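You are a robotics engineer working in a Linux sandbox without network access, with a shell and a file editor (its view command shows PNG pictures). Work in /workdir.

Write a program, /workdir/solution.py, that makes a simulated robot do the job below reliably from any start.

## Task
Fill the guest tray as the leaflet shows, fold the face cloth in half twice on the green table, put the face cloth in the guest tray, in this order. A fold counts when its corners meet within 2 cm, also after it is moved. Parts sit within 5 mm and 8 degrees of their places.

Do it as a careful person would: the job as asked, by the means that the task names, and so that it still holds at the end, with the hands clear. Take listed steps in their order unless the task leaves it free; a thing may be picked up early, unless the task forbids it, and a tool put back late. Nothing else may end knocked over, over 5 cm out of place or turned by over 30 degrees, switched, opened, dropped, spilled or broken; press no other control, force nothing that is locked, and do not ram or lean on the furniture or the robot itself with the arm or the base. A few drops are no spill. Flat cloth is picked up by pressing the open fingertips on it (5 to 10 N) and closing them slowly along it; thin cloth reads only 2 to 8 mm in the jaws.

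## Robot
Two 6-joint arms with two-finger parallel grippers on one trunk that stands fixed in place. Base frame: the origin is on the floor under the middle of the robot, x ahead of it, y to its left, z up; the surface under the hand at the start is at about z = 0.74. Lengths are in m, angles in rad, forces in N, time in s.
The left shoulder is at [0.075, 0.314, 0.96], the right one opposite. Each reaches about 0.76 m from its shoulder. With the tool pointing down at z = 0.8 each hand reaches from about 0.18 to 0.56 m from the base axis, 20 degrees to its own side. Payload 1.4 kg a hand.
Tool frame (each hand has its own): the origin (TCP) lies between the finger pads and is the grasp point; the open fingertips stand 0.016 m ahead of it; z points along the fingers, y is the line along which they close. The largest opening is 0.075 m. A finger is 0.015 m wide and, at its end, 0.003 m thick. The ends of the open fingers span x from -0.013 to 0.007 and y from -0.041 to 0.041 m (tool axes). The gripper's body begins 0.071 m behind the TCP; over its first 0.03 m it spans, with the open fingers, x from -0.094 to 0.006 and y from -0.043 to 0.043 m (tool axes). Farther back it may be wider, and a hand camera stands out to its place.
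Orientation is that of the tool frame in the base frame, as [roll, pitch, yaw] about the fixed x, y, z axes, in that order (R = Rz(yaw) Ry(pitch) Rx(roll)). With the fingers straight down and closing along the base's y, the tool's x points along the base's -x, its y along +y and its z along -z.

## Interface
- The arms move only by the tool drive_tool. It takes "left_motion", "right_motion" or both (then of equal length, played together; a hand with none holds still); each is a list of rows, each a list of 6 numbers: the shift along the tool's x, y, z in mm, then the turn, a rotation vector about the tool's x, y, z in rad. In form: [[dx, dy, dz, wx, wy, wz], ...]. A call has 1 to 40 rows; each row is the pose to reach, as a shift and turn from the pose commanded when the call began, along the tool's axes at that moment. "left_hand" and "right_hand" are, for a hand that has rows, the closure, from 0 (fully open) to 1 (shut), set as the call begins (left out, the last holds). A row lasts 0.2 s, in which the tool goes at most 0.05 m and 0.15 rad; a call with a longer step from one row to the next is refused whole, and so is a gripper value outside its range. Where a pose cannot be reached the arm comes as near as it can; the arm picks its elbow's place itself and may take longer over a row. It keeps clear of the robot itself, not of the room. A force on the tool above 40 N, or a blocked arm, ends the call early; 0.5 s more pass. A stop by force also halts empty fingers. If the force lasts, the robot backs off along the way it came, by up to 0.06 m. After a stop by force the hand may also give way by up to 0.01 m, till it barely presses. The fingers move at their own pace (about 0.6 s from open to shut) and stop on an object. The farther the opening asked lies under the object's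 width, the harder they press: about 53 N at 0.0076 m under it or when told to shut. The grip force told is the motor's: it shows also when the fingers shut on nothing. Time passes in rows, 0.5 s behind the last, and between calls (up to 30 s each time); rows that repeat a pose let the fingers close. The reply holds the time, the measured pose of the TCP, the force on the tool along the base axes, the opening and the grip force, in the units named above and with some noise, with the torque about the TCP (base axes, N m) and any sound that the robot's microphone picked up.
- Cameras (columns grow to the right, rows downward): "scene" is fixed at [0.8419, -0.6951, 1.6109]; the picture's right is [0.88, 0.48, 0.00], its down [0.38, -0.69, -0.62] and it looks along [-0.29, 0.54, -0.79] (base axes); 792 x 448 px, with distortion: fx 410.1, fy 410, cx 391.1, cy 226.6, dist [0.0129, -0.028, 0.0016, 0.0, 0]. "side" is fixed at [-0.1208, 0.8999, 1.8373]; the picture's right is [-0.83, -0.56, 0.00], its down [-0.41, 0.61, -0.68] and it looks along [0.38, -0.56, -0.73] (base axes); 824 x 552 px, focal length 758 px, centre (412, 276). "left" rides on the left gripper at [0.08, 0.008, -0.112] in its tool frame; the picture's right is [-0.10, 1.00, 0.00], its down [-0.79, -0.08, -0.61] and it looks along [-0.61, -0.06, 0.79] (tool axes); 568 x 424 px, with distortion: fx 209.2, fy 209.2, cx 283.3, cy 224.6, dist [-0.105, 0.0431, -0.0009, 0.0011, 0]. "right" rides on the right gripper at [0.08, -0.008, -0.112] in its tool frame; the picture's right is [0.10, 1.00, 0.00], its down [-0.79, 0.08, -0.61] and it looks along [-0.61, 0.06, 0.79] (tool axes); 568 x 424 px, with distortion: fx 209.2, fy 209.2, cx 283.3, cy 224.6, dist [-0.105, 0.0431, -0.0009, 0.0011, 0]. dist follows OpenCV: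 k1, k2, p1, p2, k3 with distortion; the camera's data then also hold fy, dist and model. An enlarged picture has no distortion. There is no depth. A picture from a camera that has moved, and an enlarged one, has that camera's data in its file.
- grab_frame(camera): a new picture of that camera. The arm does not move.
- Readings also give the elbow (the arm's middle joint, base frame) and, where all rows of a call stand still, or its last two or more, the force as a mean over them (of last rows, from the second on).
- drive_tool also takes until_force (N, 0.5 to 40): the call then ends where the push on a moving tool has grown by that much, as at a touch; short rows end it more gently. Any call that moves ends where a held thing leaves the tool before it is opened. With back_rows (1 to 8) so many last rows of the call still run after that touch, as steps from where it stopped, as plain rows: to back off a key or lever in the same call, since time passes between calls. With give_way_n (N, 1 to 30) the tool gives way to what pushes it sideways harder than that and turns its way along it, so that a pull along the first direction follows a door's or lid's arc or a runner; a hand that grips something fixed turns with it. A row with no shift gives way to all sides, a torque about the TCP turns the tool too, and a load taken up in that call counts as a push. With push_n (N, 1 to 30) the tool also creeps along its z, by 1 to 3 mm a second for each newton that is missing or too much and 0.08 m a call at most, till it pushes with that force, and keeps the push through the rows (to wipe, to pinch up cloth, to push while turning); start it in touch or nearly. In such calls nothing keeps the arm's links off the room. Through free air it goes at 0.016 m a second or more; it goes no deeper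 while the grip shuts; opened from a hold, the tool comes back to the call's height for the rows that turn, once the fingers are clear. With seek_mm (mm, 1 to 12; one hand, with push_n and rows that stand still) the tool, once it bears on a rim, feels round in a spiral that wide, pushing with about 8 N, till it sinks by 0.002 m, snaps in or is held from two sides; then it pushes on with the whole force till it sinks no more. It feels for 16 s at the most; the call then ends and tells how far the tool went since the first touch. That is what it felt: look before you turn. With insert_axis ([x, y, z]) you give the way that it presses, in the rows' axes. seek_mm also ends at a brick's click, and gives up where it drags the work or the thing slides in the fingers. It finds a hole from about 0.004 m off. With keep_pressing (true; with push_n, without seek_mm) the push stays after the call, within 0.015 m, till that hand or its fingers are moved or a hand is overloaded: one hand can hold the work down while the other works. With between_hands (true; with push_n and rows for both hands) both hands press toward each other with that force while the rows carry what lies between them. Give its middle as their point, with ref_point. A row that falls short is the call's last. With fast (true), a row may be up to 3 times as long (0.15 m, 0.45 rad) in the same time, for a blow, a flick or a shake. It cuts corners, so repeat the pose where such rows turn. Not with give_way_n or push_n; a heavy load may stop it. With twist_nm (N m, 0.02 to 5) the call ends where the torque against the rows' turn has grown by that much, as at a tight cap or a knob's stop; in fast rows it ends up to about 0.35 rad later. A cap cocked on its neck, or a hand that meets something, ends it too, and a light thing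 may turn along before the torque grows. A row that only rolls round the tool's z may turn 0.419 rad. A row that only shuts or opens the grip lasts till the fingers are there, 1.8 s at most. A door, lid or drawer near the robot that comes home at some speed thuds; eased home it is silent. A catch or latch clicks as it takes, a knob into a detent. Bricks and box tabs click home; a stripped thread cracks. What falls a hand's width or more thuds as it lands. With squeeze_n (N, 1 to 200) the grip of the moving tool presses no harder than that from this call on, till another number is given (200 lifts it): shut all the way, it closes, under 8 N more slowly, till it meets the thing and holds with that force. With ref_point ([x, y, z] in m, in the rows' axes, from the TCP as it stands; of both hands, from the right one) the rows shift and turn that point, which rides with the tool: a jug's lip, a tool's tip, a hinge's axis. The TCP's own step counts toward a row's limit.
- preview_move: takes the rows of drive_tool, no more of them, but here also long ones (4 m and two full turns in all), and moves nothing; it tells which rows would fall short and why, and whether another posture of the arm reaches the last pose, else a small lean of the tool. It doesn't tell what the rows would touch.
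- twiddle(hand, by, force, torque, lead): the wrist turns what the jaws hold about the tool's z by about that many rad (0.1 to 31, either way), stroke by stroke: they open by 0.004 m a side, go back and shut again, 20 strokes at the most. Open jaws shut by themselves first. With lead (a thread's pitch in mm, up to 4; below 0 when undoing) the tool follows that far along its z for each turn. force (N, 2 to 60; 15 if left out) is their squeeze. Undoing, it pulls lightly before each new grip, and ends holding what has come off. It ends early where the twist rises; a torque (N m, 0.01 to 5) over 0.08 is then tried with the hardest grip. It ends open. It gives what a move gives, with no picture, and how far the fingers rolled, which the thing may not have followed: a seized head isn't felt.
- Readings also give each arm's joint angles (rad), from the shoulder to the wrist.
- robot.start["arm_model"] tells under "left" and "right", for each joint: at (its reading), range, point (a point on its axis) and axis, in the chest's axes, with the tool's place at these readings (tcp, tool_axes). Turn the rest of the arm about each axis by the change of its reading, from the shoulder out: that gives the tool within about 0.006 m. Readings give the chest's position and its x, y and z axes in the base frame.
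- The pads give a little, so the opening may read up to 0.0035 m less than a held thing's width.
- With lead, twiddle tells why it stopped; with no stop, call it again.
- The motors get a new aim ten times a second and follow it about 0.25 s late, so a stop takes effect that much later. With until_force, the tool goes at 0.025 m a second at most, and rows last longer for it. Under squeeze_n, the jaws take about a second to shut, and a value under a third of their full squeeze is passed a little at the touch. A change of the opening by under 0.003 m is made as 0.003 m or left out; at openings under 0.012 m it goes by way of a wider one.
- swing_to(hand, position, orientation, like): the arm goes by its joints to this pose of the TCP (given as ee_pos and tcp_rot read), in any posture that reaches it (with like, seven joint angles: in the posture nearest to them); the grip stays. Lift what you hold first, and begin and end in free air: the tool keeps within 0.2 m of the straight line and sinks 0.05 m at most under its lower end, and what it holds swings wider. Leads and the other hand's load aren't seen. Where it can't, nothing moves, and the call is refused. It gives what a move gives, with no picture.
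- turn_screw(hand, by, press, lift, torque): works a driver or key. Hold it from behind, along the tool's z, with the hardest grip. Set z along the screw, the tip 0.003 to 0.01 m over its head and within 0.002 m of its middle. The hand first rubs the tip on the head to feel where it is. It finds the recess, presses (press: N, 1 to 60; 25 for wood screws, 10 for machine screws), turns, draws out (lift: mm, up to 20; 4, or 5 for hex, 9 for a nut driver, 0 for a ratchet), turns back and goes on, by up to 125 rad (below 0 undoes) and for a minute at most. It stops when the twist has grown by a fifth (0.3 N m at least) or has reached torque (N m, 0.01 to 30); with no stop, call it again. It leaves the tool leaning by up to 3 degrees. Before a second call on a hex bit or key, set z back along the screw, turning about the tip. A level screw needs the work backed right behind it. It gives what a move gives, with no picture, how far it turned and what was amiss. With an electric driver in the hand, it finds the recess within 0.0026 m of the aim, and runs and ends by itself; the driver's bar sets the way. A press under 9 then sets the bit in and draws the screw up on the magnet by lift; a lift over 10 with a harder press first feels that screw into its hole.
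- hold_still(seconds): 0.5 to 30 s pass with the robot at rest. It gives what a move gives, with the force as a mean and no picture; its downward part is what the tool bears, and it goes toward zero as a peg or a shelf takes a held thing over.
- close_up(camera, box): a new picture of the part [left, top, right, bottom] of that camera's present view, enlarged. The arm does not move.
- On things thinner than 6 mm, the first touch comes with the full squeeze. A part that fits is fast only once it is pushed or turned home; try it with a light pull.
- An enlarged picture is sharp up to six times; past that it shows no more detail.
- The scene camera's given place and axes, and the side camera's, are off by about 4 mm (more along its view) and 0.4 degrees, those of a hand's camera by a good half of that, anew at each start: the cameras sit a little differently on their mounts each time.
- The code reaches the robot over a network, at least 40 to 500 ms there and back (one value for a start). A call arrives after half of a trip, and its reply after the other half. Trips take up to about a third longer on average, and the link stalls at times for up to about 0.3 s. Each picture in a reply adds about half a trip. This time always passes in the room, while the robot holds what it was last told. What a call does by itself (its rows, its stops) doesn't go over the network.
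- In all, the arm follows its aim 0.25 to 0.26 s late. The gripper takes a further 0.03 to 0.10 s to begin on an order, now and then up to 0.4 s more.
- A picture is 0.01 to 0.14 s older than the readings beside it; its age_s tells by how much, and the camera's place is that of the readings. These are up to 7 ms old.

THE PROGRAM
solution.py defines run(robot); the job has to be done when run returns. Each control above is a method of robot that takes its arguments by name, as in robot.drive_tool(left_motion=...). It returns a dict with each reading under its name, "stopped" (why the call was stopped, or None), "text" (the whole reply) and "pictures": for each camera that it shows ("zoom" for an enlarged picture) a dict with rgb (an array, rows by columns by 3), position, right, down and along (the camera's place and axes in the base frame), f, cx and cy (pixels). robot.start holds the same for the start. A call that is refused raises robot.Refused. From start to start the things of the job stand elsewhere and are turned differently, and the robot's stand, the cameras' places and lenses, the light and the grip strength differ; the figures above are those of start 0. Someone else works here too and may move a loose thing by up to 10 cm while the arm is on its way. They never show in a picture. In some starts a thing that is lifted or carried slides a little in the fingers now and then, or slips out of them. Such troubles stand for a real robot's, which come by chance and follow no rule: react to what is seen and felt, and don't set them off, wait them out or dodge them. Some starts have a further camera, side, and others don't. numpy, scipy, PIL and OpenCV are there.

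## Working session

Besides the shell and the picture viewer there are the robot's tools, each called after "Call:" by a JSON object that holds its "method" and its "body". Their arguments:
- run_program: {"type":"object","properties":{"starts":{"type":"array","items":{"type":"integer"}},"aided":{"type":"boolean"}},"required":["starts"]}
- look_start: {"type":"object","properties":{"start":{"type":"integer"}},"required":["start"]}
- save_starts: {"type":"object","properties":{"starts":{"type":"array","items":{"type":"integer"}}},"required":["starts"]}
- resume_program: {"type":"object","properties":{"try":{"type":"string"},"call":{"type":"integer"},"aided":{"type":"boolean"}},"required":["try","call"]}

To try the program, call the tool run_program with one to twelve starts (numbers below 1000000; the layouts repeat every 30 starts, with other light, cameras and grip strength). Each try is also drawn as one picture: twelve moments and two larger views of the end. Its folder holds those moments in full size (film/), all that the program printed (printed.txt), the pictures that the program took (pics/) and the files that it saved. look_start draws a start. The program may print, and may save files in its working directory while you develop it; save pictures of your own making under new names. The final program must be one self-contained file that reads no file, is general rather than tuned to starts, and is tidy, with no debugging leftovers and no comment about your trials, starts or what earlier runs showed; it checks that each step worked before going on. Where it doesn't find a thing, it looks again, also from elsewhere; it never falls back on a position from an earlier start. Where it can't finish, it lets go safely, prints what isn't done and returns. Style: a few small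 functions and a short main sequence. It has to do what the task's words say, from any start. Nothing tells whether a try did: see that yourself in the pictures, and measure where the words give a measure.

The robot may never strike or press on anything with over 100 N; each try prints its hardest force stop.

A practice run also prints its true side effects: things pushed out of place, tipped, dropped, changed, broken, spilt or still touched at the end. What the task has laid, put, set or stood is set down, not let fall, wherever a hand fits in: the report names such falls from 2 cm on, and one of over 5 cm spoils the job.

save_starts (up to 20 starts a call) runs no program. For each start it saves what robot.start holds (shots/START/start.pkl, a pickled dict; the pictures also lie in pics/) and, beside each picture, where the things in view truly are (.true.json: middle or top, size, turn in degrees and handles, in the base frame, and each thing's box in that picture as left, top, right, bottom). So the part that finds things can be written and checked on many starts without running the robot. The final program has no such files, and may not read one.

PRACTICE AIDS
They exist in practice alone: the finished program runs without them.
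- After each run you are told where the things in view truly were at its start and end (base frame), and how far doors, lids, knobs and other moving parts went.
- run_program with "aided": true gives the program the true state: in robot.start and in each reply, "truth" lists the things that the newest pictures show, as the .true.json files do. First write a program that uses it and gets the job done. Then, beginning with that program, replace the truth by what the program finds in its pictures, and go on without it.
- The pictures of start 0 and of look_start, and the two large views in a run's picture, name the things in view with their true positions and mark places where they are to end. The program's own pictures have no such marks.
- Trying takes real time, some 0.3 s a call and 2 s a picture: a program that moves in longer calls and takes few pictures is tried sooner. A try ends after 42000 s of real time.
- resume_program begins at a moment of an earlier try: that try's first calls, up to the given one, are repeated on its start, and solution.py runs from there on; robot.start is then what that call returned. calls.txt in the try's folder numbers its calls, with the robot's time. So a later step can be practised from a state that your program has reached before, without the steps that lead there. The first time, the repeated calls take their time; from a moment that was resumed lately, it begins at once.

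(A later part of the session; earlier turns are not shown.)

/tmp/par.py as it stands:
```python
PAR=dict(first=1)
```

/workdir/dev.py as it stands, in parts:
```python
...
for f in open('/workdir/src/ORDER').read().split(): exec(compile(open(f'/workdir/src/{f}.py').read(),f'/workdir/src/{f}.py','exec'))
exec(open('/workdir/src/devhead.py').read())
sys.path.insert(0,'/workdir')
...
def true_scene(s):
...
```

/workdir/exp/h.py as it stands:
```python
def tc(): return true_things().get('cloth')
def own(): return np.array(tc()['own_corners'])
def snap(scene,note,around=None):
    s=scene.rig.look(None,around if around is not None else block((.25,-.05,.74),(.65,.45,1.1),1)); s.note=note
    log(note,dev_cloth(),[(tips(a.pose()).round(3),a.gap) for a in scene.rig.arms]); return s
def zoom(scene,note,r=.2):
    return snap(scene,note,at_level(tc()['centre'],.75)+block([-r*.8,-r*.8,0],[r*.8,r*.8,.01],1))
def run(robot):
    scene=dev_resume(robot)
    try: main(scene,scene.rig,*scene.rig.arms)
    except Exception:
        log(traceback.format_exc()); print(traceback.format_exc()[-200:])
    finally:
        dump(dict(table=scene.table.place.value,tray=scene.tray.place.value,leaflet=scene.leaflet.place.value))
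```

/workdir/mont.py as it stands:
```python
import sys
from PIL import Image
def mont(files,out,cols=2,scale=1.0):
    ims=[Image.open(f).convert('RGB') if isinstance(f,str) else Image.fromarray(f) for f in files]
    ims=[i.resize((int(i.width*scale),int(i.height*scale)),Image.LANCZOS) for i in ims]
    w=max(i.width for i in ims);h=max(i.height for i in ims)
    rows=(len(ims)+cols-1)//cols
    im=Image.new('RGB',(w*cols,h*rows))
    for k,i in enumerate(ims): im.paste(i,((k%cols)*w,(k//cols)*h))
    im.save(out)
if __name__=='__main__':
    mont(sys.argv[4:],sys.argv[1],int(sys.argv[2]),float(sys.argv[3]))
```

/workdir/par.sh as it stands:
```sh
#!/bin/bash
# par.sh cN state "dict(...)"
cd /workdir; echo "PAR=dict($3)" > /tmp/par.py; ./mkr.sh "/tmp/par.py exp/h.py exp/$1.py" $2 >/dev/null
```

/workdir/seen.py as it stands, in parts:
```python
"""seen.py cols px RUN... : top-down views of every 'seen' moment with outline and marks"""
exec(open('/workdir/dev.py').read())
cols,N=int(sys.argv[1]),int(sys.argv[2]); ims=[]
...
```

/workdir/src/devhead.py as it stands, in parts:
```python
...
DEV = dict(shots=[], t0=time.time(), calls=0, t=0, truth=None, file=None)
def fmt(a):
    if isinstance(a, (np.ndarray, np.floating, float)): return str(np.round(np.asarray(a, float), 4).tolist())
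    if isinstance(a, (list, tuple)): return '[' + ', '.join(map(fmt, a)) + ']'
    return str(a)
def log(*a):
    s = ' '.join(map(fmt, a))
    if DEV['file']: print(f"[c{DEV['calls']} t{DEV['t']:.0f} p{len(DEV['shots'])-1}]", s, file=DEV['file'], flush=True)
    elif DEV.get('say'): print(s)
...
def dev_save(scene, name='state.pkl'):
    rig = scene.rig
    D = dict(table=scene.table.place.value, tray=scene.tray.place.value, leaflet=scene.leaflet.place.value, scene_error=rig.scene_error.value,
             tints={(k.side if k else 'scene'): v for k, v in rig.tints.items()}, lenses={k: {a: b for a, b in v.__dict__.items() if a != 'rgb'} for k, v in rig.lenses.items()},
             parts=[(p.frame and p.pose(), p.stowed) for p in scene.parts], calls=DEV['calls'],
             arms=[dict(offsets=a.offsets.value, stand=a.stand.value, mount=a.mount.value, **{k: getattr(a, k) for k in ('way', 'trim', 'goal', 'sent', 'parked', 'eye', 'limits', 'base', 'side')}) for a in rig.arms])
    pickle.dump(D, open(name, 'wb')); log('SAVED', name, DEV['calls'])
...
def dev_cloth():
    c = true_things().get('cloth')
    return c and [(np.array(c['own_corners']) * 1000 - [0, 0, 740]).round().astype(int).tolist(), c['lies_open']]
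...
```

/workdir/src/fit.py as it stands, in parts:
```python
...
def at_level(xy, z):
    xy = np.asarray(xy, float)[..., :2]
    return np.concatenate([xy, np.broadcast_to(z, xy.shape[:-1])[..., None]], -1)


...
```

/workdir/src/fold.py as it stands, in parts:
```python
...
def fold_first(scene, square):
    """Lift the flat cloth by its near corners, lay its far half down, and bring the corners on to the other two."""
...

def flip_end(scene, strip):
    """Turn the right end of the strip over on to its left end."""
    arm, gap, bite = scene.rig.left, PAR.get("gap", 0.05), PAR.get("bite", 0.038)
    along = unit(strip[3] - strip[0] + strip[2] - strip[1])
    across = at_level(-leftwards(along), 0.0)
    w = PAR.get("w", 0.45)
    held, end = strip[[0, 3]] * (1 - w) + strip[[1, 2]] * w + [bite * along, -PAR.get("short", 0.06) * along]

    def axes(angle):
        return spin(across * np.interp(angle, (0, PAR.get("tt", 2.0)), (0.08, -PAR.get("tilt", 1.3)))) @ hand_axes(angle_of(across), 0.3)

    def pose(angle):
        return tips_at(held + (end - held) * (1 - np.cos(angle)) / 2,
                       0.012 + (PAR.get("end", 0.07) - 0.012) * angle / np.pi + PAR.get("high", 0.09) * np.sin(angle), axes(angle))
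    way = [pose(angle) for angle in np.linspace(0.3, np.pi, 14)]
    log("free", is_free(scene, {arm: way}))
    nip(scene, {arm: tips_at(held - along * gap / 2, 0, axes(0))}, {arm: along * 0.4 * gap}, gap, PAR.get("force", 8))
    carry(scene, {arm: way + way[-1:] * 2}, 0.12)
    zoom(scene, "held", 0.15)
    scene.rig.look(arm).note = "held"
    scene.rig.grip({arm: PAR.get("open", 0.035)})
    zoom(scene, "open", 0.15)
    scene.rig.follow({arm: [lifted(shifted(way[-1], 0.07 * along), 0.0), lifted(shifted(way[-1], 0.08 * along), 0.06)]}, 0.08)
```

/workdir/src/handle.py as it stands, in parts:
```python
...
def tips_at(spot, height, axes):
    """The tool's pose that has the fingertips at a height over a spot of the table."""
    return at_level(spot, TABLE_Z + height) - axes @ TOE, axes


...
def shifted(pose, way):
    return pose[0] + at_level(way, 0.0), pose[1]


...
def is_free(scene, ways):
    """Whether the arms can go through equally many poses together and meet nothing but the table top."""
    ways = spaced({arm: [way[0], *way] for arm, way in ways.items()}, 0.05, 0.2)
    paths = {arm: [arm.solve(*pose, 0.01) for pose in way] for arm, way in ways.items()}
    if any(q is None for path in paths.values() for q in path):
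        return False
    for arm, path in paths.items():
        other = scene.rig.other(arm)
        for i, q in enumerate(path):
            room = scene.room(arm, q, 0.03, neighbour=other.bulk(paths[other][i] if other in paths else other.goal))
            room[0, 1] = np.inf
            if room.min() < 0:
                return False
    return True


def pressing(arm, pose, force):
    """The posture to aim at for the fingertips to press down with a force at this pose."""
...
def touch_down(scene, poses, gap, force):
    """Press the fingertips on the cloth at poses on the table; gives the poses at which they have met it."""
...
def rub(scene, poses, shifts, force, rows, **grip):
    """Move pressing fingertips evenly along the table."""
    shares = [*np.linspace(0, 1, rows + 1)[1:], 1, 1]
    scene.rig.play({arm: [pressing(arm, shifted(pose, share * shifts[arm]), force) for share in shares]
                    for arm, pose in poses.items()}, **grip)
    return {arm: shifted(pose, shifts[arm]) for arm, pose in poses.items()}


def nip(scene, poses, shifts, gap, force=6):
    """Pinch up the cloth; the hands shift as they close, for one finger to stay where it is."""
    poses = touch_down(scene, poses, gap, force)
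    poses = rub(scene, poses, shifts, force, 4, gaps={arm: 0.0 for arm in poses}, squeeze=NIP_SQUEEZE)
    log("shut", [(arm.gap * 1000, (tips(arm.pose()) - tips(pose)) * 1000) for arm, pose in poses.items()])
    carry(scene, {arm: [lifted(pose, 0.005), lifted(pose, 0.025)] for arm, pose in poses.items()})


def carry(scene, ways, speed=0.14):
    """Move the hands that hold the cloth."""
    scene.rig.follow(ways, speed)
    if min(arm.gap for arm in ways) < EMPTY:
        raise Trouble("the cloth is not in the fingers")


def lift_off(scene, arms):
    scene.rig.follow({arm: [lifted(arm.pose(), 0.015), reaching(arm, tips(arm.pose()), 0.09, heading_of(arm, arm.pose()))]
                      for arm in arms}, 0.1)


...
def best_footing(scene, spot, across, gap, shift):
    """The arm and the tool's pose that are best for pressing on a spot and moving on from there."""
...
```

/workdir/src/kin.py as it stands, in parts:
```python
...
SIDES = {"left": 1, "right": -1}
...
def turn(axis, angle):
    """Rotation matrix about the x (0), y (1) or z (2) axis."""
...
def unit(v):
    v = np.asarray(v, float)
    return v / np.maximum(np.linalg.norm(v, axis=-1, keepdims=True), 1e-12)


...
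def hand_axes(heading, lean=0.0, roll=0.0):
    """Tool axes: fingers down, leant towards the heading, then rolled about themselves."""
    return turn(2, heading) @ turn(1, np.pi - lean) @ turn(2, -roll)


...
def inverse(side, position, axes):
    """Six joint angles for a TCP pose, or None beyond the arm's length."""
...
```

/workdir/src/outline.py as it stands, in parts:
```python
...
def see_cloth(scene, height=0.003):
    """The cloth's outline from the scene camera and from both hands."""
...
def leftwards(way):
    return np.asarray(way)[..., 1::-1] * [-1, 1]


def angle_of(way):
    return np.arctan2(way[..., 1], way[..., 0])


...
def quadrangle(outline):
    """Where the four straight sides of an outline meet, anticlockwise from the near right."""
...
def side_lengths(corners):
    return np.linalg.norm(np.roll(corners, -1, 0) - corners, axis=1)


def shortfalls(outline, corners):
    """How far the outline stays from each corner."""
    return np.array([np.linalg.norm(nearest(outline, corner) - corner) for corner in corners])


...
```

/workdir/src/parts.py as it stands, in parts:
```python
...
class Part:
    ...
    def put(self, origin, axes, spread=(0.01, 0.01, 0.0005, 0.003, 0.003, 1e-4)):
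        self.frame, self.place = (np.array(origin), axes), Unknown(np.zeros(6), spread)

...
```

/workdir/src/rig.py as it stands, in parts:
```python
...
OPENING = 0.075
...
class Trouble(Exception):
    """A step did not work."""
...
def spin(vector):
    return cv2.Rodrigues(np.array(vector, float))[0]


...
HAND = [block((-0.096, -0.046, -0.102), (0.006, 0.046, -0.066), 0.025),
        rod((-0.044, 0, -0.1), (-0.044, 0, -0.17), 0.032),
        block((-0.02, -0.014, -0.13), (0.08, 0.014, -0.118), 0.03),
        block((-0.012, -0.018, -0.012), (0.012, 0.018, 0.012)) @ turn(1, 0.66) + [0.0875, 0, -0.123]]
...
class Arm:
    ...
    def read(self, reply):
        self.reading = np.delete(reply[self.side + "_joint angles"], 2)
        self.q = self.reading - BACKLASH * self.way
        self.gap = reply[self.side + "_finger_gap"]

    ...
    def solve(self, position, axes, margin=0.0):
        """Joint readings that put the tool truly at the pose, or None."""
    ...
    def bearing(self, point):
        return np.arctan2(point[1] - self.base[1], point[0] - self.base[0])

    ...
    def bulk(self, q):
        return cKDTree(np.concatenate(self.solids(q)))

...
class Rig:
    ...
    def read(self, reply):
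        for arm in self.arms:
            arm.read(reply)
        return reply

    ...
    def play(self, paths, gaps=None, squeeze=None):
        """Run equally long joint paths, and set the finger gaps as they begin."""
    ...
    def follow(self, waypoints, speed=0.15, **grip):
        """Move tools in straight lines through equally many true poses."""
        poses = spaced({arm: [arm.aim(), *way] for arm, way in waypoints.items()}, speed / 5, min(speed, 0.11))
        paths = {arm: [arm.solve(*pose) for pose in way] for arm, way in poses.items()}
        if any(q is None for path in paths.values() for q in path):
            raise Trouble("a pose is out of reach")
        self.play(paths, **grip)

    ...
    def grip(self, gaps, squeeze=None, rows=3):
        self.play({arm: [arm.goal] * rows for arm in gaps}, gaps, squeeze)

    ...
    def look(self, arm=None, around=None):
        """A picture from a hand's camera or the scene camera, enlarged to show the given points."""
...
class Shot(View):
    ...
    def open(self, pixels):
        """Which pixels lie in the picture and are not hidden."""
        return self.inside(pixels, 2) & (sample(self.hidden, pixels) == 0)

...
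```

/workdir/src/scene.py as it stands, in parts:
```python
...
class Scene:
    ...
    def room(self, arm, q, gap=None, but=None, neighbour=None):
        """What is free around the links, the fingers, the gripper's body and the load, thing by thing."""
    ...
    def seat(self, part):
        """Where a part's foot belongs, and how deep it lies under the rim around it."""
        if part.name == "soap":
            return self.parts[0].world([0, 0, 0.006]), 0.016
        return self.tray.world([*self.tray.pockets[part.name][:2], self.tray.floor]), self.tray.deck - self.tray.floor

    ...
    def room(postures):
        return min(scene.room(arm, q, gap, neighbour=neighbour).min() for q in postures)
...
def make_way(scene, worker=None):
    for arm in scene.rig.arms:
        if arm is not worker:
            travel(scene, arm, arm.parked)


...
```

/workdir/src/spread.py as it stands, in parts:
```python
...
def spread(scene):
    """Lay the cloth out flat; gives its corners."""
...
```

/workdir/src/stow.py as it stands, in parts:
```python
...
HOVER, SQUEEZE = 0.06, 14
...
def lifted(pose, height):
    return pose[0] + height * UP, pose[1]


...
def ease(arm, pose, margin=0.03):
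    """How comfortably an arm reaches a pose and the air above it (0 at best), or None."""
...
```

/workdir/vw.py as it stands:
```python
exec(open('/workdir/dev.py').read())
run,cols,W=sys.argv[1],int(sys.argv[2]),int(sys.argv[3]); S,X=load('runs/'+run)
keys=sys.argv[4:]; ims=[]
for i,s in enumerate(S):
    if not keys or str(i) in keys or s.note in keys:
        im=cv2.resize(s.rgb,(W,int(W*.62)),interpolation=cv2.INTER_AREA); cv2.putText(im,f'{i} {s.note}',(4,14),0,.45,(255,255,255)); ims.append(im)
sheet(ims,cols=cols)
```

Call:
{"method": "resume_program", "body": {"try": "037_start0", "call": 260, "aided": true}}

```text
start 0: the program ran to its end; ended at 579 s after 40 calls; force stops 0; side effects: guest cloth is still touched; picture: runs/040_start0/film.png
truly, at the start (base frame, m): guest tray middle [0.494, -0.181, 0.753], turned 104.0 degrees; round soap dish middle [0.315, 0.438, 0.751], turned 122.0 degrees; round honey soap middle [0.547, 0.342, 0.754], turned -68.0 degrees; hand salve pot middle [0.645, 0.225, 0.761], turned -125.0 degrees; votive candle middle [0.38, 0.326, 0.765], turned -129.0 degrees; lip balm tube middle [0.373, 0.241, 0.773], turned -109.0 degrees; face cloth middle [0.483, 0.064, 0.763], its own corners [[0.505, 0.058, 0.743], [0.509, -0.043, 0.747], [0.458, 0.081, 0.798], [0.541, 0.178, 0.743]], 24% lying open; green table top [0.61, 0.05, 0.74], turned -90.0 degrees; guest tray top [0.545, -0.169, 0.746], turned 104.0 degrees
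truly, at the end (base frame, m): guest tray middle [0.494, -0.181, 0.753], turned 104.0 degrees; round soap dish middle [0.412, -0.264, 0.757], turned -18.0 degrees; round honey soap middle [0.413, -0.264, 0.766], turned -157.0 degrees; hand salve pot middle [0.368, -0.19, 0.767], turned -153.0 degrees; votive candle middle [0.397, -0.129, 0.771], turned 158.0 degrees; lip balm tube middle [0.425, -0.19, 0.779], turned 177.0 degrees; face cloth middle [0.361, 0.23, 0.756], its own corners [[0.29, 0.31, 0.743], [0.316, 0.292, 0.772], [0.329, 0.307, 0.772], [0.297, 0.309, 0.75]], 28% lying open; green table top [0.61, 0.05, 0.74], turned -90.0 degrees; guest tray top [0.545, -0.169, 0.746], turned 104.0 degrees
^^^^^^^^^^^^^^^^^^^^^^^^^^^^^^^^^^^^^^^^^^^^^^^^^^^^^^^^^^^^^^^^^^^^^^
  File "solution.py", line 354, in follow
    raise Trouble("a pose is out of reach")
<run_path>.Trouble: a pose is out of reach
```

```bash
cd /workdir && cut -c1-170 runs/040_start0/log.txt | grep -v "miss\|nudge\|name" | tail -n +7; python3 vw.py 040_start0 4 400 held open flip
```

```text
[c276 t535 p3] corner [0.3032, 0.3049] [0.2842, 0.3169] 0.9938 [[[288, 315, 4], [281, 18, 3], [340, 29, 60], [344, 287, 56]], 0.54]
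[c277 t535 p4] corner [0.3032, 0.0049] [0.2762, 0.0159] 0.9914 [[[288, 315, 4], [281, 18, 3], [340, 29, 60], [344, 287, 56]], 0.54]
[c279 t539 p4] set down [[-3.1255, -1.4591, 10.5172], [-0.1203, -0.6979, 10.4609]]
[c283 t552 p4] SAVED fold1.pkl 283
[c289 t560 p7] seen [[[291, 311, 3], [285, 20, 3], [285, 27, 16], [297, 310, 9]], 0.51]
[c289 t560 p7] [[0.2774, 0.0205], [0.4231, 0.0113], [0.4321, 0.3098], [0.2882, 0.3122]] [0.1459, 0.2986, 0.144, 0.2919] [0.0091, 0.0028, 0.0024, 0.007]
[c289 t560 p7] free True
[c293 t569 p7] pressed [[[343.414, 29.3343, 1.65], [-0.7562, 2.7474, 0.8164], [1.4, -0.5, 10.6]]]
[c294 t571 p7] shut [[13.0, [-0.6102, -2.3403, 2.0715]]]
[c297 t577 p8] held [[[290, 310, 3], [315, 217, 85], [305, 276, 67], [297, 309, 10]], 0.28] [[[0.353, 0.252, 0.807], 0.0062], [[0.26, -0.366, 1.05], 0.0]]
[c300 t579 p10] open [[[290, 310, 3], [316, 292, 32], [329, 307, 32], [297, 309, 10]], 0.28] [[[0.354, 0.253, 0.806], 0.035], [[0.26, -0.366, 1.05], 0.0]]
[c300 t579 p10] Traceback (most recent call last):
  File "solution.py", line 2023, in run
    try: main(scene,scene.rig,*scene.rig.arms)
         ~~~~^^^^^^^^^^^^^^^^^^^^^^^^^^^^^^^^^
  File "solution.py", line 2032, in main
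    flip_end(scene,Q); make_way(scene); zoom(scene,'flip',.12); dev_save(scene,'flip.pkl')
    ~~~~~~~~^^^^^^^^^
  File "solution.py", line 1919, in flip_end
    scene.rig.follow({arm: [lifted(shifted(way[-1], 0.07 * along), 0.0), lifted(shifted(way[-1], 0.08 * along), 0.06)]}, 0.08)
    ~~~~~~~~~~~~~~~~^^^^^^^^^^^^^^^^^^^^^^^^^^^^^^^^^^^^^^^^^^^^^^^^^^^^^^^^^^^^^^^^^^^^^^^^^^^^^^^^^^^^^^^^^^^^^^^^^^^^^^^^^^
  File "solution.py", line 354, in follow
    raise Trouble("a pose is out of reach")
<run_path>.Trouble: a pose is out of reach

[c300 t579 p10] real time 129 cpu 2
```

View /workdir/v/s.png

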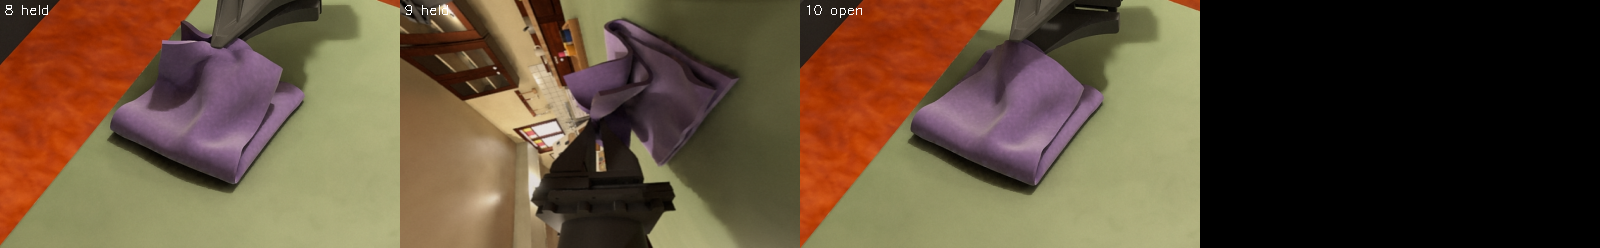

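```bash
cd /workdir && python3 - <<'E'
f=open('src/fold.py').read()
a=f.index("    scene.rig.follow({arm: [lifted(shifted(way[-1], 0.07")
f=f[:a]+'''    scene.rig.follow({arm: [tips_at(end + 0.075 * along, PAR.get("out", 0.06), axes(1.55)), tips_at(end + 0.08 * along, 0.11, axes(0.8))]}, 0.08)
'''
open('src/fold.py','w').write(f)
E
./par.sh d3 runs/040_start0/fold1.pkl "";  python3 dry.py 040_start0 5 3 | cut -c1-150
```

```text
[c305 t31 p6] flip [[[291, 311, 3], [285, 20, 3], [285, 27, 16], [297, 310, 9]], 0.51] [[[0.262, 0.36, 1.051], 0.035], [[0.261, -0.369, 1.048], 0.004]
[c305 t31 p6] SAVED flip.pkl 305
[c305 t31 p6] real time 2 cpu 3
```

Call:
{"method": "resume_program", "body": {"try": "040_start0", "call": 283, "aided": true}}

```text
start 0: the program ran to its end; ended at 589 s after 22 calls; force stops 0; side effects: none; picture: runs/041_start0/film.png
truly, at the start (base frame, m): guest tray middle [0.494, -0.181, 0.753], turned 104.0 degrees; round soap dish middle [0.315, 0.438, 0.751], turned 122.0 degrees; round honey soap middle [0.547, 0.342, 0.754], turned -68.0 degrees; hand salve pot middle [0.645, 0.225, 0.761], turned -125.0 degrees; votive candle middle [0.38, 0.326, 0.765], turned -129.0 degrees; lip balm tube middle [0.373, 0.241, 0.773], turned -109.0 degrees; face cloth middle [0.483, 0.064, 0.763], its own corners [[0.505, 0.058, 0.743], [0.509, -0.043, 0.747], [0.458, 0.081, 0.798], [0.541, 0.178, 0.743]], 24% lying open; green table top [0.61, 0.05, 0.74], turned -90.0 degrees; guest tray top [0.545, -0.169, 0.746], turned 104.0 degrees
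truly, at the end (base frame, m): guest tray middle [0.494, -0.181, 0.753], turned 104.0 degrees; round soap dish middle [0.412, -0.264, 0.757], turned -18.0 degrees; round honey soap middle [0.413, -0.264, 0.766], turned -157.0 degrees; hand salve pot middle [0.368, -0.19, 0.767], turned -153.0 degrees; votive candle middle [0.397, -0.129, 0.771], turned 158.0 degrees; lip balm tube middle [0.425, -0.19, 0.779], turned 177.0 degrees; face cloth middle [0.364, 0.23, 0.755], its own corners [[0.287, 0.304, 0.744], [0.328, 0.299, 0.763], [0.346, 0.321, 0.751], [0.294, 0.302, 0.75]], 26% lying open; green table top [0.61, 0.05, 0.74], turned -90.0 degrees; guest tray top [0.545, -0.169, 0.746], turned 104.0 degrees
```

```bash
cd /workdir && cut -c1-130 runs/041_start0/log.txt | grep -v "miss\|nudge\|name" | tail -n +5; python3 vw.py 041_start0 4 400 held open flip
```

```text
[c295 t571 p2] pressed [[[342.9139, 29.3055, 0.8529], [-8.5421, 4.0083, 1.0945], [0.6, 0.3, 15.7]]]
[c296 t574 p2] shut [[8.4, [-7.9555, -1.4567, 3.0425]]]
[c299 t580 p3] held [[[287, 304, 3], [315, 259, 86], [332, 293, 60], [294, 302, 10]], 0.26] [[[0.352, 0.252, 0.806], 0.005], [[0.2
[c302 t582 p5] open [[[287, 304, 3], [317, 284, 50], [337, 303, 51], [294, 302, 10]], 0.26] [[[0.353, 0.253, 0.806], 0.035], [[0.2
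[c305 t588 p6] flip [[[287, 304, 4], [328, 299, 23], [346, 321, 11], [294, 302, 10]], 0.26] [[[0.267, 0.359, 1.044], 0.035], [[0.2
[c305 t588 p6] SAVED flip.pkl 305
[c305 t588 p6] real time 119 cpu 1
```

View /workdir/v/s.png

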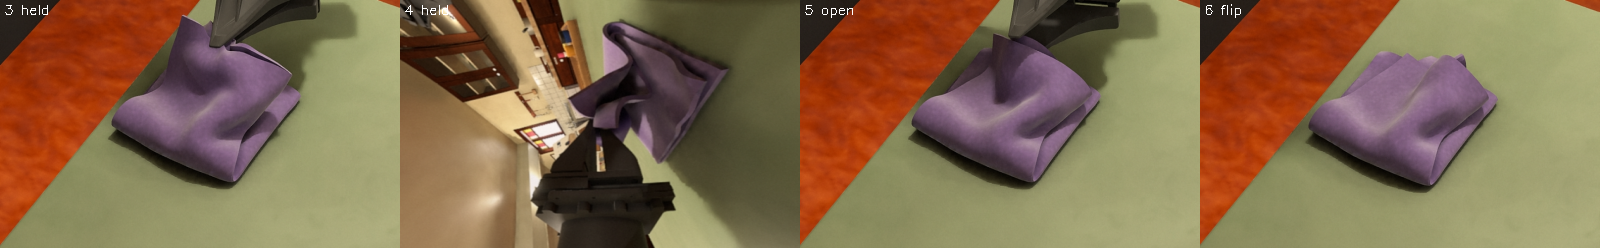

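```bash
cd /workdir
python3 vw.py 021_start0 5 320; cp v/s.png v/a.png; python3 vw.py 022_start0 5 320; cat exp/c8.py | head -30
```

```text
X=np.array([1.,0,0]); Y=np.array([0,1.,0])
def main(scene,rig,L,R):
    snap(scene,'start'); c=quad(scene,'x').mean(0); ax=hand_axes(0)
    rig.swing({L:L.solve(*tip(c,ax,.82))},gaps={L:.075})
    rig.follow({L:[tip(c,ax,.76),tip(c,ax,.741),tip(c,ax,.741)]},.06); log(tipof(L),DEV['last']['left_wrist_force'])
    rig.follow({L:[tip(c+t*(np.array([.45,.11,0])-c),hand_axes(-1.5*t),.741) for t in np.linspace(0,1,6)]},.08)
    release(rig,[L],.075); q=quad(scene,'fold1'); dev_save(scene,'strip.pkl')
    O=own(); K=(O[0]+O[3])/2; u=unit(q[1]-q[0]); v=np.cross(UP,u)
    gap=.04; bite=.028; h=np.arctan2(u[1],u[0])
    plan={L:(K+(bite-gap/2)*u-.012*v,hand_axes(h-1.2,.7)),R:(q[0]+(bite-gap/2)*u+.014*v,hand_axes(h+1.2,.7))}
    pinch3(rig,plan,gap); zoom(scene,'x')
    def at(s,h):
        poses={a:toe(p+s*u,ax,.74+h) for a,(p,ax) in plan.items()}; return poses
    def go(*pts,speed=.1):
        W=[at(*p) for p in pts]; rig.follow({a:[w[a] for w in W] for a in plan},speed)
    go((.005,.03),(.05,.15),(.1,.24),(.1,.31),(-.01,.31)); snap(scene,'over')
    go((.03,.275),(.1,.21),(.15,.15)); snap(scene,'over')
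    go((.1,.125),(.05,.08)); zoom(scene,'over',.14); O=own(); d=((O[1]+O[2])/2-K)*[1,1,0]; log('shift',d)
    plan={a:(p+d,ax) for a,(p,ax) in plan.items()}
    go((.015,.045),(0,.02),(0,.02),speed=.06); zoom(scene,'over',.14)
    release3(rig,plan,.04); quad(scene,'fold2',.02,.12)
    dev_save(scene)
```

View /workdir/v/a.png

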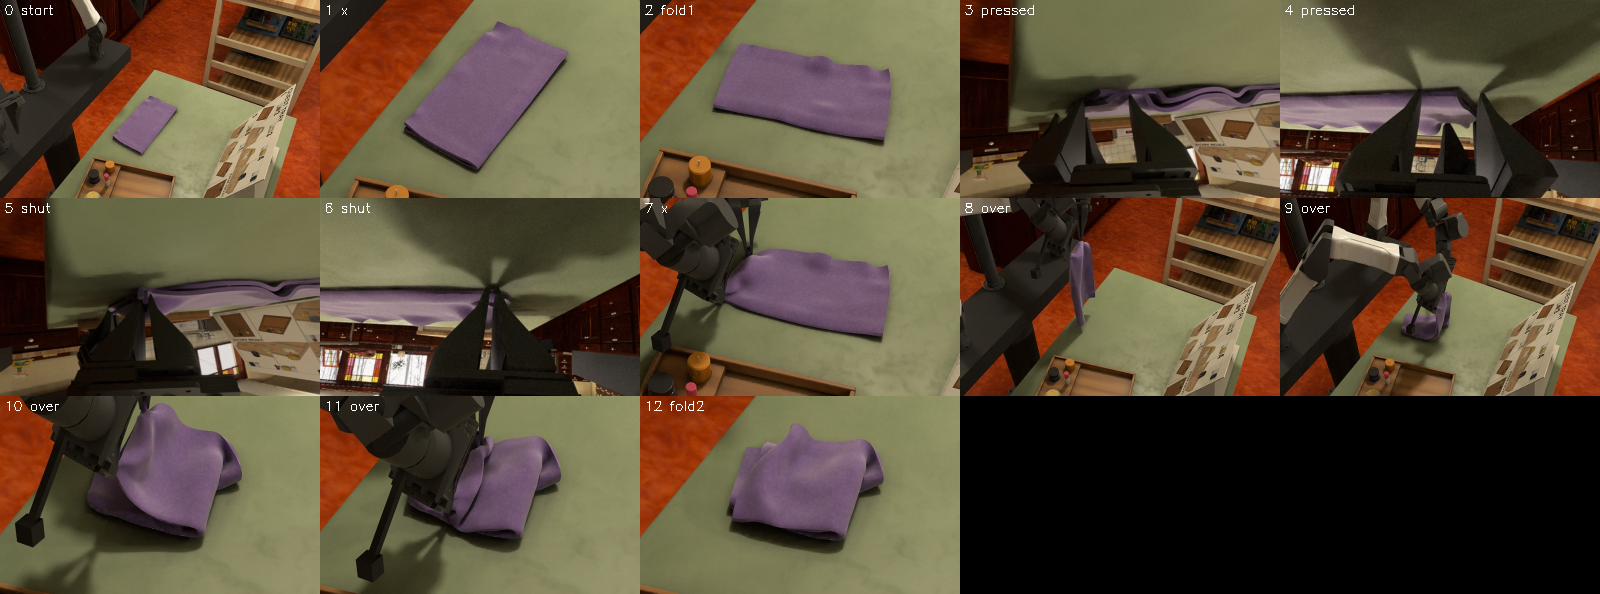

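View /workdir/v/s.png

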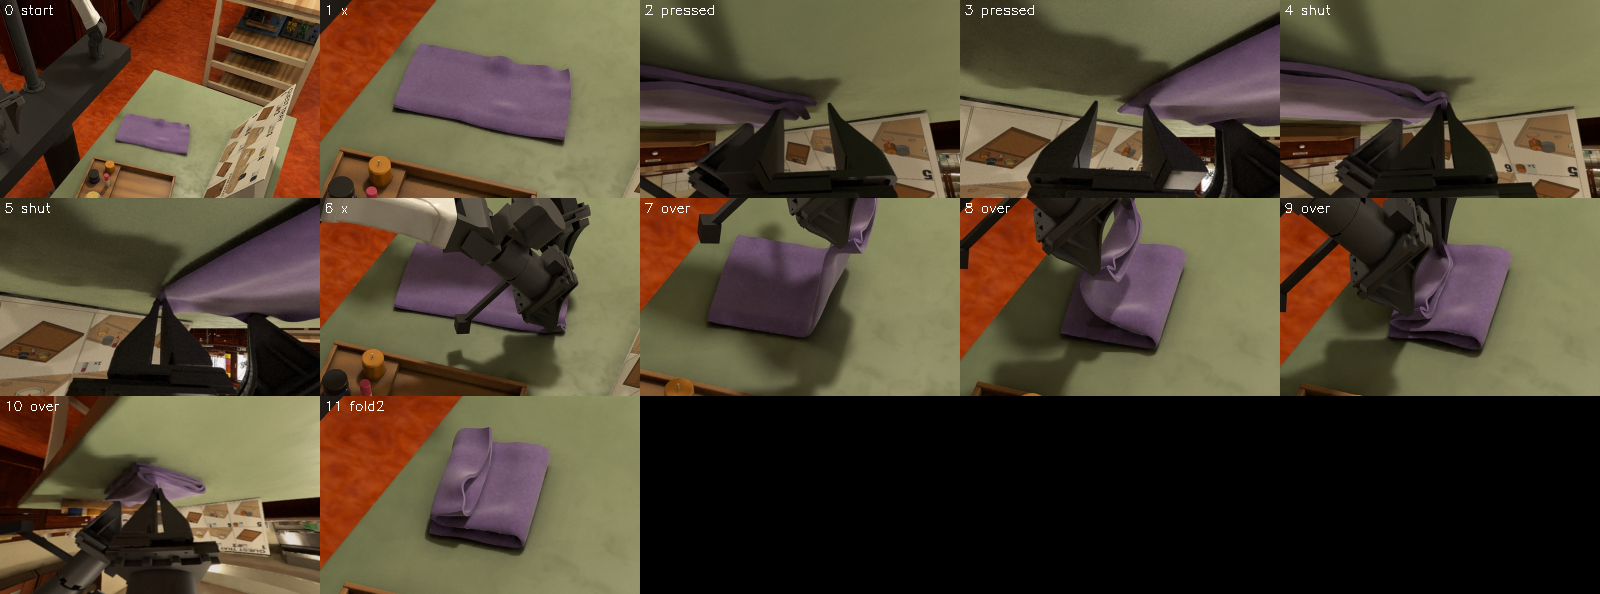

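```bash
cd /workdir && python3 - <<'E'
f=open('src/fold.py').read()
a=f.index("    scene.rig.follow({arm: [tips_at(end + 0.075")
f=f[:a]+'''    outs = [tips_at(end + a * along + b * across[:2], h, axes(t)) for a, b, h, t in PAR["outs"]]
    log("free", is_free(scene, {arm: outs}))
    scene.rig.follow({arm: outs}, 0.08)
'''
open('src/fold.py','w').write(f)
E
./par.sh d3 runs/040_start0/fold1.pkl "end=.033,tilt=1.1,tt=2.3,high=.105,open=.022,outs=[(.01,-.1,.033,3),(.05,-.11,.06,2.),(.06,-.09,.12,1)]";  python3 dry.py 040_start0 5 30 | grep "free\|Troub"
```

```text
[c289 t6 p2] free True
[c302 t25 p5] free False
```

```bash
cd /workdir && ./par.sh d3 runs/040_start0/fold1.pkl "w=.27,short=.05,end=.033,tilt=1.1,tt=2.3,high=.105,open=.022,outs=[(.005,.14,.033,3),(.05,.15,.06,2.),(.06,.12,.12,1)]";  python3 dry.py 040_start0 5 30 | grep "free\|Troub"
cat > r.sh <<'E'
#!/bin/bash
# r.sh RUN notes... : short log + sheet
cd /workdir; R=$1; shift; grep -v "miss\|nudge\|name\|resumed\|SAVED\|real time\|seen" runs/${R}_start0/log.txt | cut -c${CUT:-15-125}; python3 vw.py ${R}_start0 4 ${W:-380} "$@"
E
chmod +x r.sh
```

```text
[c289 t6 p2] free True
[c302 t25 p5] free True
```

Call:
{"method": "resume_program", "body": {"try": "040_start0", "call": 283, "aided": true}}

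```text
start 0: the program ran to its end; ended at 592 s after 23 calls; force stops 0; side effects: none; picture: runs/042_start0/film.png
truly, at the start (base frame, m): guest tray middle [0.494, -0.181, 0.753], turned 104.0 degrees; round soap dish middle [0.315, 0.438, 0.751], turned 122.0 degrees; round honey soap middle [0.547, 0.342, 0.754], turned -68.0 degrees; hand salve pot middle [0.645, 0.225, 0.761], turned -125.0 degrees; votive candle middle [0.38, 0.326, 0.765], turned -129.0 degrees; lip balm tube middle [0.373, 0.241, 0.773], turned -109.0 degrees; face cloth middle [0.483, 0.064, 0.763], its own corners [[0.505, 0.058, 0.743], [0.509, -0.043, 0.747], [0.458, 0.081, 0.798], [0.541, 0.178, 0.743]], 24% lying open; green table top [0.61, 0.05, 0.74], turned -90.0 degrees; guest tray top [0.545, -0.169, 0.746], turned 104.0 degrees
truly, at the end (base frame, m): guest tray middle [0.494, -0.181, 0.753], turned 104.0 degrees; round soap dish middle [0.412, -0.264, 0.757], turned -18.0 degrees; round honey soap middle [0.413, -0.264, 0.766], turned -157.0 degrees; hand salve pot middle [0.368, -0.19, 0.767], turned -153.0 degrees; votive candle middle [0.397, -0.129, 0.771], turned 158.0 degrees; lip balm tube middle [0.425, -0.19, 0.779], turned 177.0 degrees; face cloth middle [0.38, 0.233, 0.751], its own corners [[0.288, 0.308, 0.743], [0.381, 0.313, 0.768], [0.398, 0.321, 0.753], [0.295, 0.307, 0.75]], 32% lying open; green table top [0.61, 0.05, 0.74], turned -90.0 degrees; guest tray top [0.545, -0.169, 0.746], turned 104.0 degrees
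```

```bash
cd /workdir && ./r.sh 042 held open flip
```

```text
 [[0.2773, 0.0206], [0.4224, 0.0113], [0.4314, 0.31], [0.2884, 0.3122]] [0.1454, 0.2988, 0.1431, 0.2919] [0.009
 free True
 STOPPED None [left hand out of reach, approached as far as the arm can: row 2 (row 2: the arm would meet the r
 pressed [[[316.8922, 31.0716, 1.3085], [-6.3628, 4.7766, 2.7743], [-0.2, -1.2, 5.6]]]
 shut [[11.5, [-6.3213, 0.0834, 2.9544]]]
 held [[[288, 308, 4], [312, 253, 44], [308, 288, 41], [295, 307, 10]], 0.27] [[[0.329, 0.264, 0.772], 0.0087],
 open [[[288, 308, 4], [309, 260, 51], [308, 286, 46], [295, 307, 10]], 0.27] [[[0.329, 0.264, 0.772], 0.0217],
 free True
 flip [[[288, 308, 3], [381, 313, 28], [398, 321, 13], [295, 307, 10]], 0.32] [[[0.264, 0.359, 1.043], 0.0217],
```

View /workdir/v/s.png

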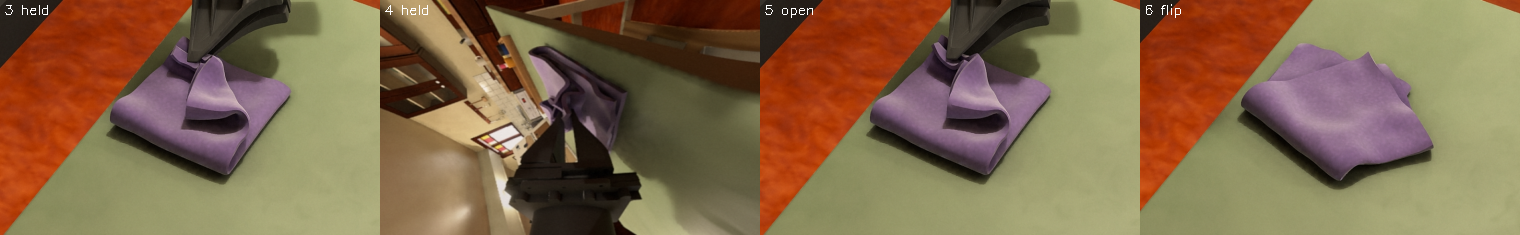

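```bash
cd /workdir
python3 - <<'E'
f=open('src/fold.py').read()
a=f.index("def flip_end")
open('exp/flip1.py','w').write(f[a:])
f=f[:a]+'''def slide(scene, middle, goal, swerve):
    """Shift and turn the folded cloth on the table under the left hand's open fingertips."""
    arm = scene.rig.left
    shares = np.linspace(0, 1, 4 + int(max(abs(swerve) / 0.11, np.linalg.norm(goal - middle) / 0.014)))
    spots = middle + (goal - middle) * np.c_[shares * (2 - shares), shares ** 2]
    for lean, roll in itertools.product((0.0, 0.2, 0.4), (0, 0.5, -0.5)):
        way = [tips_at(spot, 0.006, hand_axes(arm.bearing(goal) + roll + (share - 0.5) * swerve, lean)) for spot, share in zip(spots, shares)]
        if is_free(scene, {arm: [lifted(way[0], HOVER), *way]}):
            sunk = touch_down(scene, {arm: lifted(way[0], -0.004)}, OPENING, 4)[arm][0] - way[0][0]
            scene.rig.play({arm: [pressing(arm, lifted(pose, sunk[2]), 4) for pose in way + way[-1:]]})
            return lift_off(scene, [arm])
    raise Trouble("the cloth is out of reach")


def flip_end(scene, strip):
    """Turn the far end of the strip over on to its near end."""
    rig, gap = scene.rig, PAR.get("gap", 0.044)
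    along = unit(strip[1] - strip[0] + strip[2] - strip[3])
    poses, shifts, ways, outs = {}, {}, {}, {}
    for arm, (start, end) in zip(rig.arms, (strip[[2, 3]], strip[[1, 0]])):
        side = SIDES[arm.side]
        inward = -side * leftwards(along)
        axes = hand_axes(angle_of(along) - side * PAR.get("heading", 1.2), PAR.get("lean", 0.72))
        across = -side * axes[:2, 1]
        held, end = start - PAR.get("bite", 0.03) * along + 0.018 * inward, end + PAR.get("short", 0.05) * along + 0.018 * inward
        poses[arm], shifts[arm] = tips_at(held - across * gap / 2, 0, axes), across * 0.4 * gap

        def turned(angle):
            return spin(at_level(leftwards(along), 0.0) * -PAR.get("tilt", 0.95) * min(angle / 2.3, 1)) @ axes
        ways[arm] = [tips_at(held + (end - held) * (1 - np.cos(angle)) / 2,
                             0.012 + (PAR.get("end", 0.035) - 0.012) * angle / np.pi + PAR.get("high", 0.11) * np.sin(angle), turned(angle))
                     for angle in np.linspace(0.3, np.pi, 14)]
        outs[arm] = [tips_at(end - a * along - b * inward, h, turned(t)) for a, b, h, t in PAR.get("outs", [(.03, .045, .04, 3), (.03, .06, .09, 1.2)])]
    log("free", is_free(scene, {arm: [lifted(poses[arm], HOVER), poses[arm], shifted(poses[arm], shifts[arm])] for arm in poses}), is_free(scene, ways), is_free(scene, outs))
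    nip(scene, poses, shifts, gap, PAR.get("force", 7))
    carry(scene, {arm: way + way[-1:] * 2 for arm, way in ways.items()}, 0.12)
    zoom(scene, "held", 0.15)
    scene.rig.look(rig.left).note = "held"
    scene.rig.grip({arm: PAR.get("open", 0.04) for arm in rig.arms})
    zoom(scene, "open", 0.15)
    scene.rig.follow(outs, 0.08)
'''
open('src/fold.py','w').write(f)
h=open('src/handle.py').read()
h=h.replace('''    if any(q is None for path in paths.values() for q in path):
        return False
''','''    if any(q is None for path in paths.values() for q in path):
        dev_why("reach", [[i for i, q in enumerate(path) if q is None] for path in paths.values()])
        return False
''').replace('''            if room.min() < 0:
                return False
''','''            if room.min() < 0:
                dev_why(arm.side, i, len(path), np.unravel_index(room.argmin(), room.shape), room.min())
                return False
''')
open('src/handle.py','w').write(h)
open('src/devhead.py','a').write('''def dev_why(*a):
    DEV['why'] = fmt(a)
    if DEV.get('whys'): log('why', *a)
''')
E
cat > exp/d3.py <<'E'
def main(scene,rig,L,R):
    if PAR.get('first'):
        fold_first(scene,spread(scene)); make_way(scene); dev_save(scene,'fold1.pkl')
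    o=see_cloth(scene,.006); Q=quadrangle(o); log(Q,side_lengths(Q),shortfalls(o,Q))
    if side_lengths(Q)[0]<.2:
        slide(scene,Q.mean(0),np.array([.46,.09]),-angle_of(Q[3]-Q[0])); make_way(scene); dev_save(scene,'strip.pkl')
        o=see_cloth(scene,.006); Q=quadrangle(o); log(Q,side_lengths(Q),shortfalls(o,Q)); log('strip',dev_cloth())
    DEV['whys']=1
    flip_end(scene,Q); make_way(scene); zoom(scene,'flip',.12); dev_save(scene,'flip.pkl')
E
./par.sh d3 runs/040_start0/fold1.pkl "";  python3 dry.py 040_start0 5 300 | grep "free\|Troub\|why\|SAVED" | head -3;  python3 dry.py 021_start0 2 30 | grep "free\|Troub\|why\|SAVED"
```

```text
    raise Trouble("a pose is out of reach")
Trouble: a pose is out of reach
[c298 t25 p2] SAVED strip.pkl 298
    raise Trouble("a pose is out of reach")
Trouble: a pose is out of reach
[c289 t6 p2] why reach [[], [0, 1, 2, 3]]
[c289 t6 p2] why reach [[9, 10, 11, 12, 13], [11, 12, 13]]
[c289 t6 p2] why reach [[0, 1, 2, 3], [0, 1]]
[c289 t6 p2] free False False False
    raise Trouble("a pose is out of reach")
Trouble: a pose is out of reach
```

```bash
cd /workdir && cat > /tmp/t3.py <<'E'
exec(open('/workdir/dev.py').read())
sc=true_scene(0); sc.heap=None
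for a in sc.rig.arms: a.parked_bulk=a.bulk(a.parked)
for p in sc.parts: p.put(sc.seat(p)[0],np.eye(3)); p.stowed=True
L,R=sc.rig.arms
for y in (0.0,.1):
  for x in (.52,.56,.6):
    print('R start',x,y,[h for h in (.8,.9,1,1.1,1.2,1.3,1.4) if ease(R,tips_at([x,y],0,hand_axes(h,.72)),.05) is not None])
for arm,y in ((L,.15),(R,.04)):
  s=SIDES[arm.side]
  for x in (.31,.36):
    for h in (.9,1.2):
      out=[]
      for th in (.4,.6,.8,1.0):
        p=tips_at([x,y],.035,turn(1,-th)@hand_axes(-s*h,.72)); q=inverse(arm.side,*p); bad=np.flatnonzero((q<arm.limits[:,0])|(q>arm.limits[:,1]))
        r=sc.room(arm,q,.03); r[0,1]=1
        out.append(f"{th}:{'q%d=%.2f'%(bad[0],q[bad[0]]) if len(bad) else ''} {r.min():.3f}{tuple(map(int,np.unravel_index(r.argmin(),r.shape)))}")
      print(arm.side,x,h,*out,sep=' | ')
E
python3 /tmp/t3.py
```

```text
R start 0.52 0.0 [0.8, 0.9, 1, 1.1, 1.2, 1.3, 1.4]
R start 0.56 0.0 [0.8, 0.9, 1, 1.1, 1.2, 1.3, 1.4]
R start 0.6 0.0 [0.8, 0.9, 1, 1.1, 1.2, 1.3]
R start 0.52 0.1 [0.8, 0.9, 1, 1.1, 1.2, 1.3, 1.4]
R start 0.56 0.1 [0.8, 0.9, 1, 1.1, 1.2]
R start 0.6 0.1 []
left | 0.31 | 0.9 | 0.4:q2=3.08 -0.048(8, 0) | 0.6:q2=3.11 -0.075(8, 0) | 0.8:q3=-2.74 -0.086(8, 0) | 1.0:q3=-2.98 -0.085(8, 0)
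left | 0.31 | 1.2 | 0.4: -0.023(8, 0) | 0.6:q2=3.12 -0.065(8, 0) | 0.8:q2=3.09 -0.083(8, 0) | 1.0:q3=-2.85 -0.088(8, 0)
left | 0.36 | 0.9 | 0.4: 0.001(8, 0) | 0.6:q3=-1.79 -0.037(8, 0) | 0.8:q3=-2.34 -0.058(8, 0) | 1.0:q3=-2.68 -0.065(8, 0)
left | 0.36 | 1.2 | 0.4: 0.023(8, 0) | 0.6: -0.017(8, 0) | 0.8:q3=-1.99 -0.049(8, 0) | 1.0:q3=-2.46 -0.064(8, 0)
right | 0.31 | 0.9 | 0.4: -0.005(8, 0) | 0.6: -0.025(8, 0) | 0.8:q3=-1.54 -0.054(8, 0) | 1.0:q3=-1.92 -0.053(0, 2)
right | 0.31 | 1.2 | 0.4: 0.016(8, 0) | 0.6: -0.009(8, 0) | 0.8: -0.038(8, 0) | 1.0:q3=-1.71 -0.045(8, 0)
right | 0.36 | 0.9 | 0.4: 0.016(0, 2) | 0.6: -0.013(8, 0) | 0.8: -0.035(8, 0) | 1.0:q3=-1.85 -0.053(0, 2)
right | 0.36 | 1.2 | 0.4: 0.020(1, 2) | 0.6: 0.008(8, 0) | 0.8: -0.020(8, 0) | 1.0:q3=-1.65 -0.036(8, 0)
```

```bash
cd /workdir
cat > /tmp/t3.py <<'E'
exec(open('/workdir/dev.py').read())
sc=true_scene(0); sc.heap=None
for a in sc.rig.arms: a.parked_bulk=a.bulk(a.parked)
for p in sc.parts: p.put(sc.seat(p)[0],np.eye(3)); p.stowed=True
L,R=sc.rig.arms
def ok(x,y,ang,lean,t):
    p=tips_at([x,y],.035,spin(turn(2,ang)[:,0]*-t)@hand_axes(ang,lean)); q=L.solve(*p,.02)
    if q is None: return False
    r=sc.room(L,q,.03); r[0,1]=1
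    return r.min()>0
for ang in (0,.3,.6):
  for lean in (0,.3,.55):
    print(ang,lean,end=': ')
    for x in (.33,.38,.44):
      print([max([0]+[t for t in (.7,.8,.9,1,1.1,1.2,1.3) if ok(x,y,ang,lean,t)]) for y in (.27,.32,.37,.42)],end=' ')
    print()
E
python3 /tmp/t3.py
```

```text
0 0: [1.1, 1.1, 1.1, 0.9] [1.1, 1.1, 1, 0.8] [1.1, 1, 0.8, 0.7] 
0 0.3: [1.2, 1.1, 1.1, 1.1] [1.2, 1.2, 1.1, 1.1] [1.3, 1.2, 1.2, 1] 
0 0.55: [1.3, 1.2, 1.1, 1.1] [1.3, 1.3, 1.2, 1.2] [1.3, 1.3, 1.3, 1.2] 
0.3 0: [1.2, 1.1, 1.1, 1.1] [1.2, 1.2, 1.1, 1.1] [1.3, 1.2, 1.2, 1] 
0.3 0.3: [1.3, 1.2, 1.2, 1.2] [1.3, 1.3, 1.2, 1.2] [1.3, 1.3, 1.3, 1.2] 
0.3 0.55: [1, 1.3, 1.3, 1.2] [1.3, 1.3, 1.3, 1.3] [1.3, 1.3, 1.3, 1.3] 
0.6 0: [1.3, 1.2, 1.2, 1.1] [1.3, 1.3, 1.2, 1.2] [1.3, 1.3, 1.3, 1.2] 
0.6 0.3: [1, 1.3, 1.3, 1.3] [1.3, 1.3, 1.3, 1.3] [1.3, 1.3, 1.3, 1.3] 
0.6 0.55: [0, 0, 1, 1.3] [0.8, 0.9, 1.1, 1.3] [1.1, 1.2, 1.3, 1.3] 
```

```bash
cd /workdir && python3 - <<'E'
f=open('src/fold.py').read()
a=f.index("def flip_end")
f=f[:a]+open('exp/flip1.py').read().replace('    scene.rig.look(arm).note = "held"\n','')+'''    return end, along


def flatten(scene, spot, across, height):
    """Press a ridge down and stroke it out to both sides."""
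    arm, pose = best_footing(scene, spot, across, OPENING, np.zeros(2))
    poses = touch_down(scene, {arm: lifted(pose, height)}, 0, PAR.get("iron", 2))
    rub(scene, poses, {arm: np.zeros(2)}, PAR.get("iron", 2), 2, gaps={arm: OPENING})
    lift_off(scene, [arm])
'''
open('src/fold.py','w').write(f)
E
cat > exp/d3.py <<'E'
def main(scene,rig,L,R):
    if PAR.get('first'):
        fold_first(scene,spread(scene)); make_way(scene); dev_save(scene,'fold1.pkl')
    o=see_cloth(scene,.006); Q=quadrangle(o); log(Q,side_lengths(Q),shortfalls(o,Q))
    DEV['whys']=1
    end,along=flip_end(scene,Q); make_way(scene); zoom(scene,'flip',.13); dev_save(scene,'flip.pkl')
    flatten(scene,end+.02*along,leftwards(along),.004); make_way(scene); zoom(scene,'flip',.13); dev_save(scene,'iron.pkl')
E
./par.sh d3 runs/040_start0/fold1.pkl "w=.5,short=0,end=.033,tilt=1.1,tt=2.1,high=.125,open=.035,outs=[(.06,0,.035,1.9),(.07,0,.1,1)]";  python3 dry.py 040_start0 5 300 | grep "free\|Troub\|why\|SAVED" | head
```

```text
[c289 t6 p2] free True
[c301 t26 p4] free True
[c304 t32 p5] SAVED flip.pkl 304
[c314 t49 p6] SAVED iron.pkl 314
```

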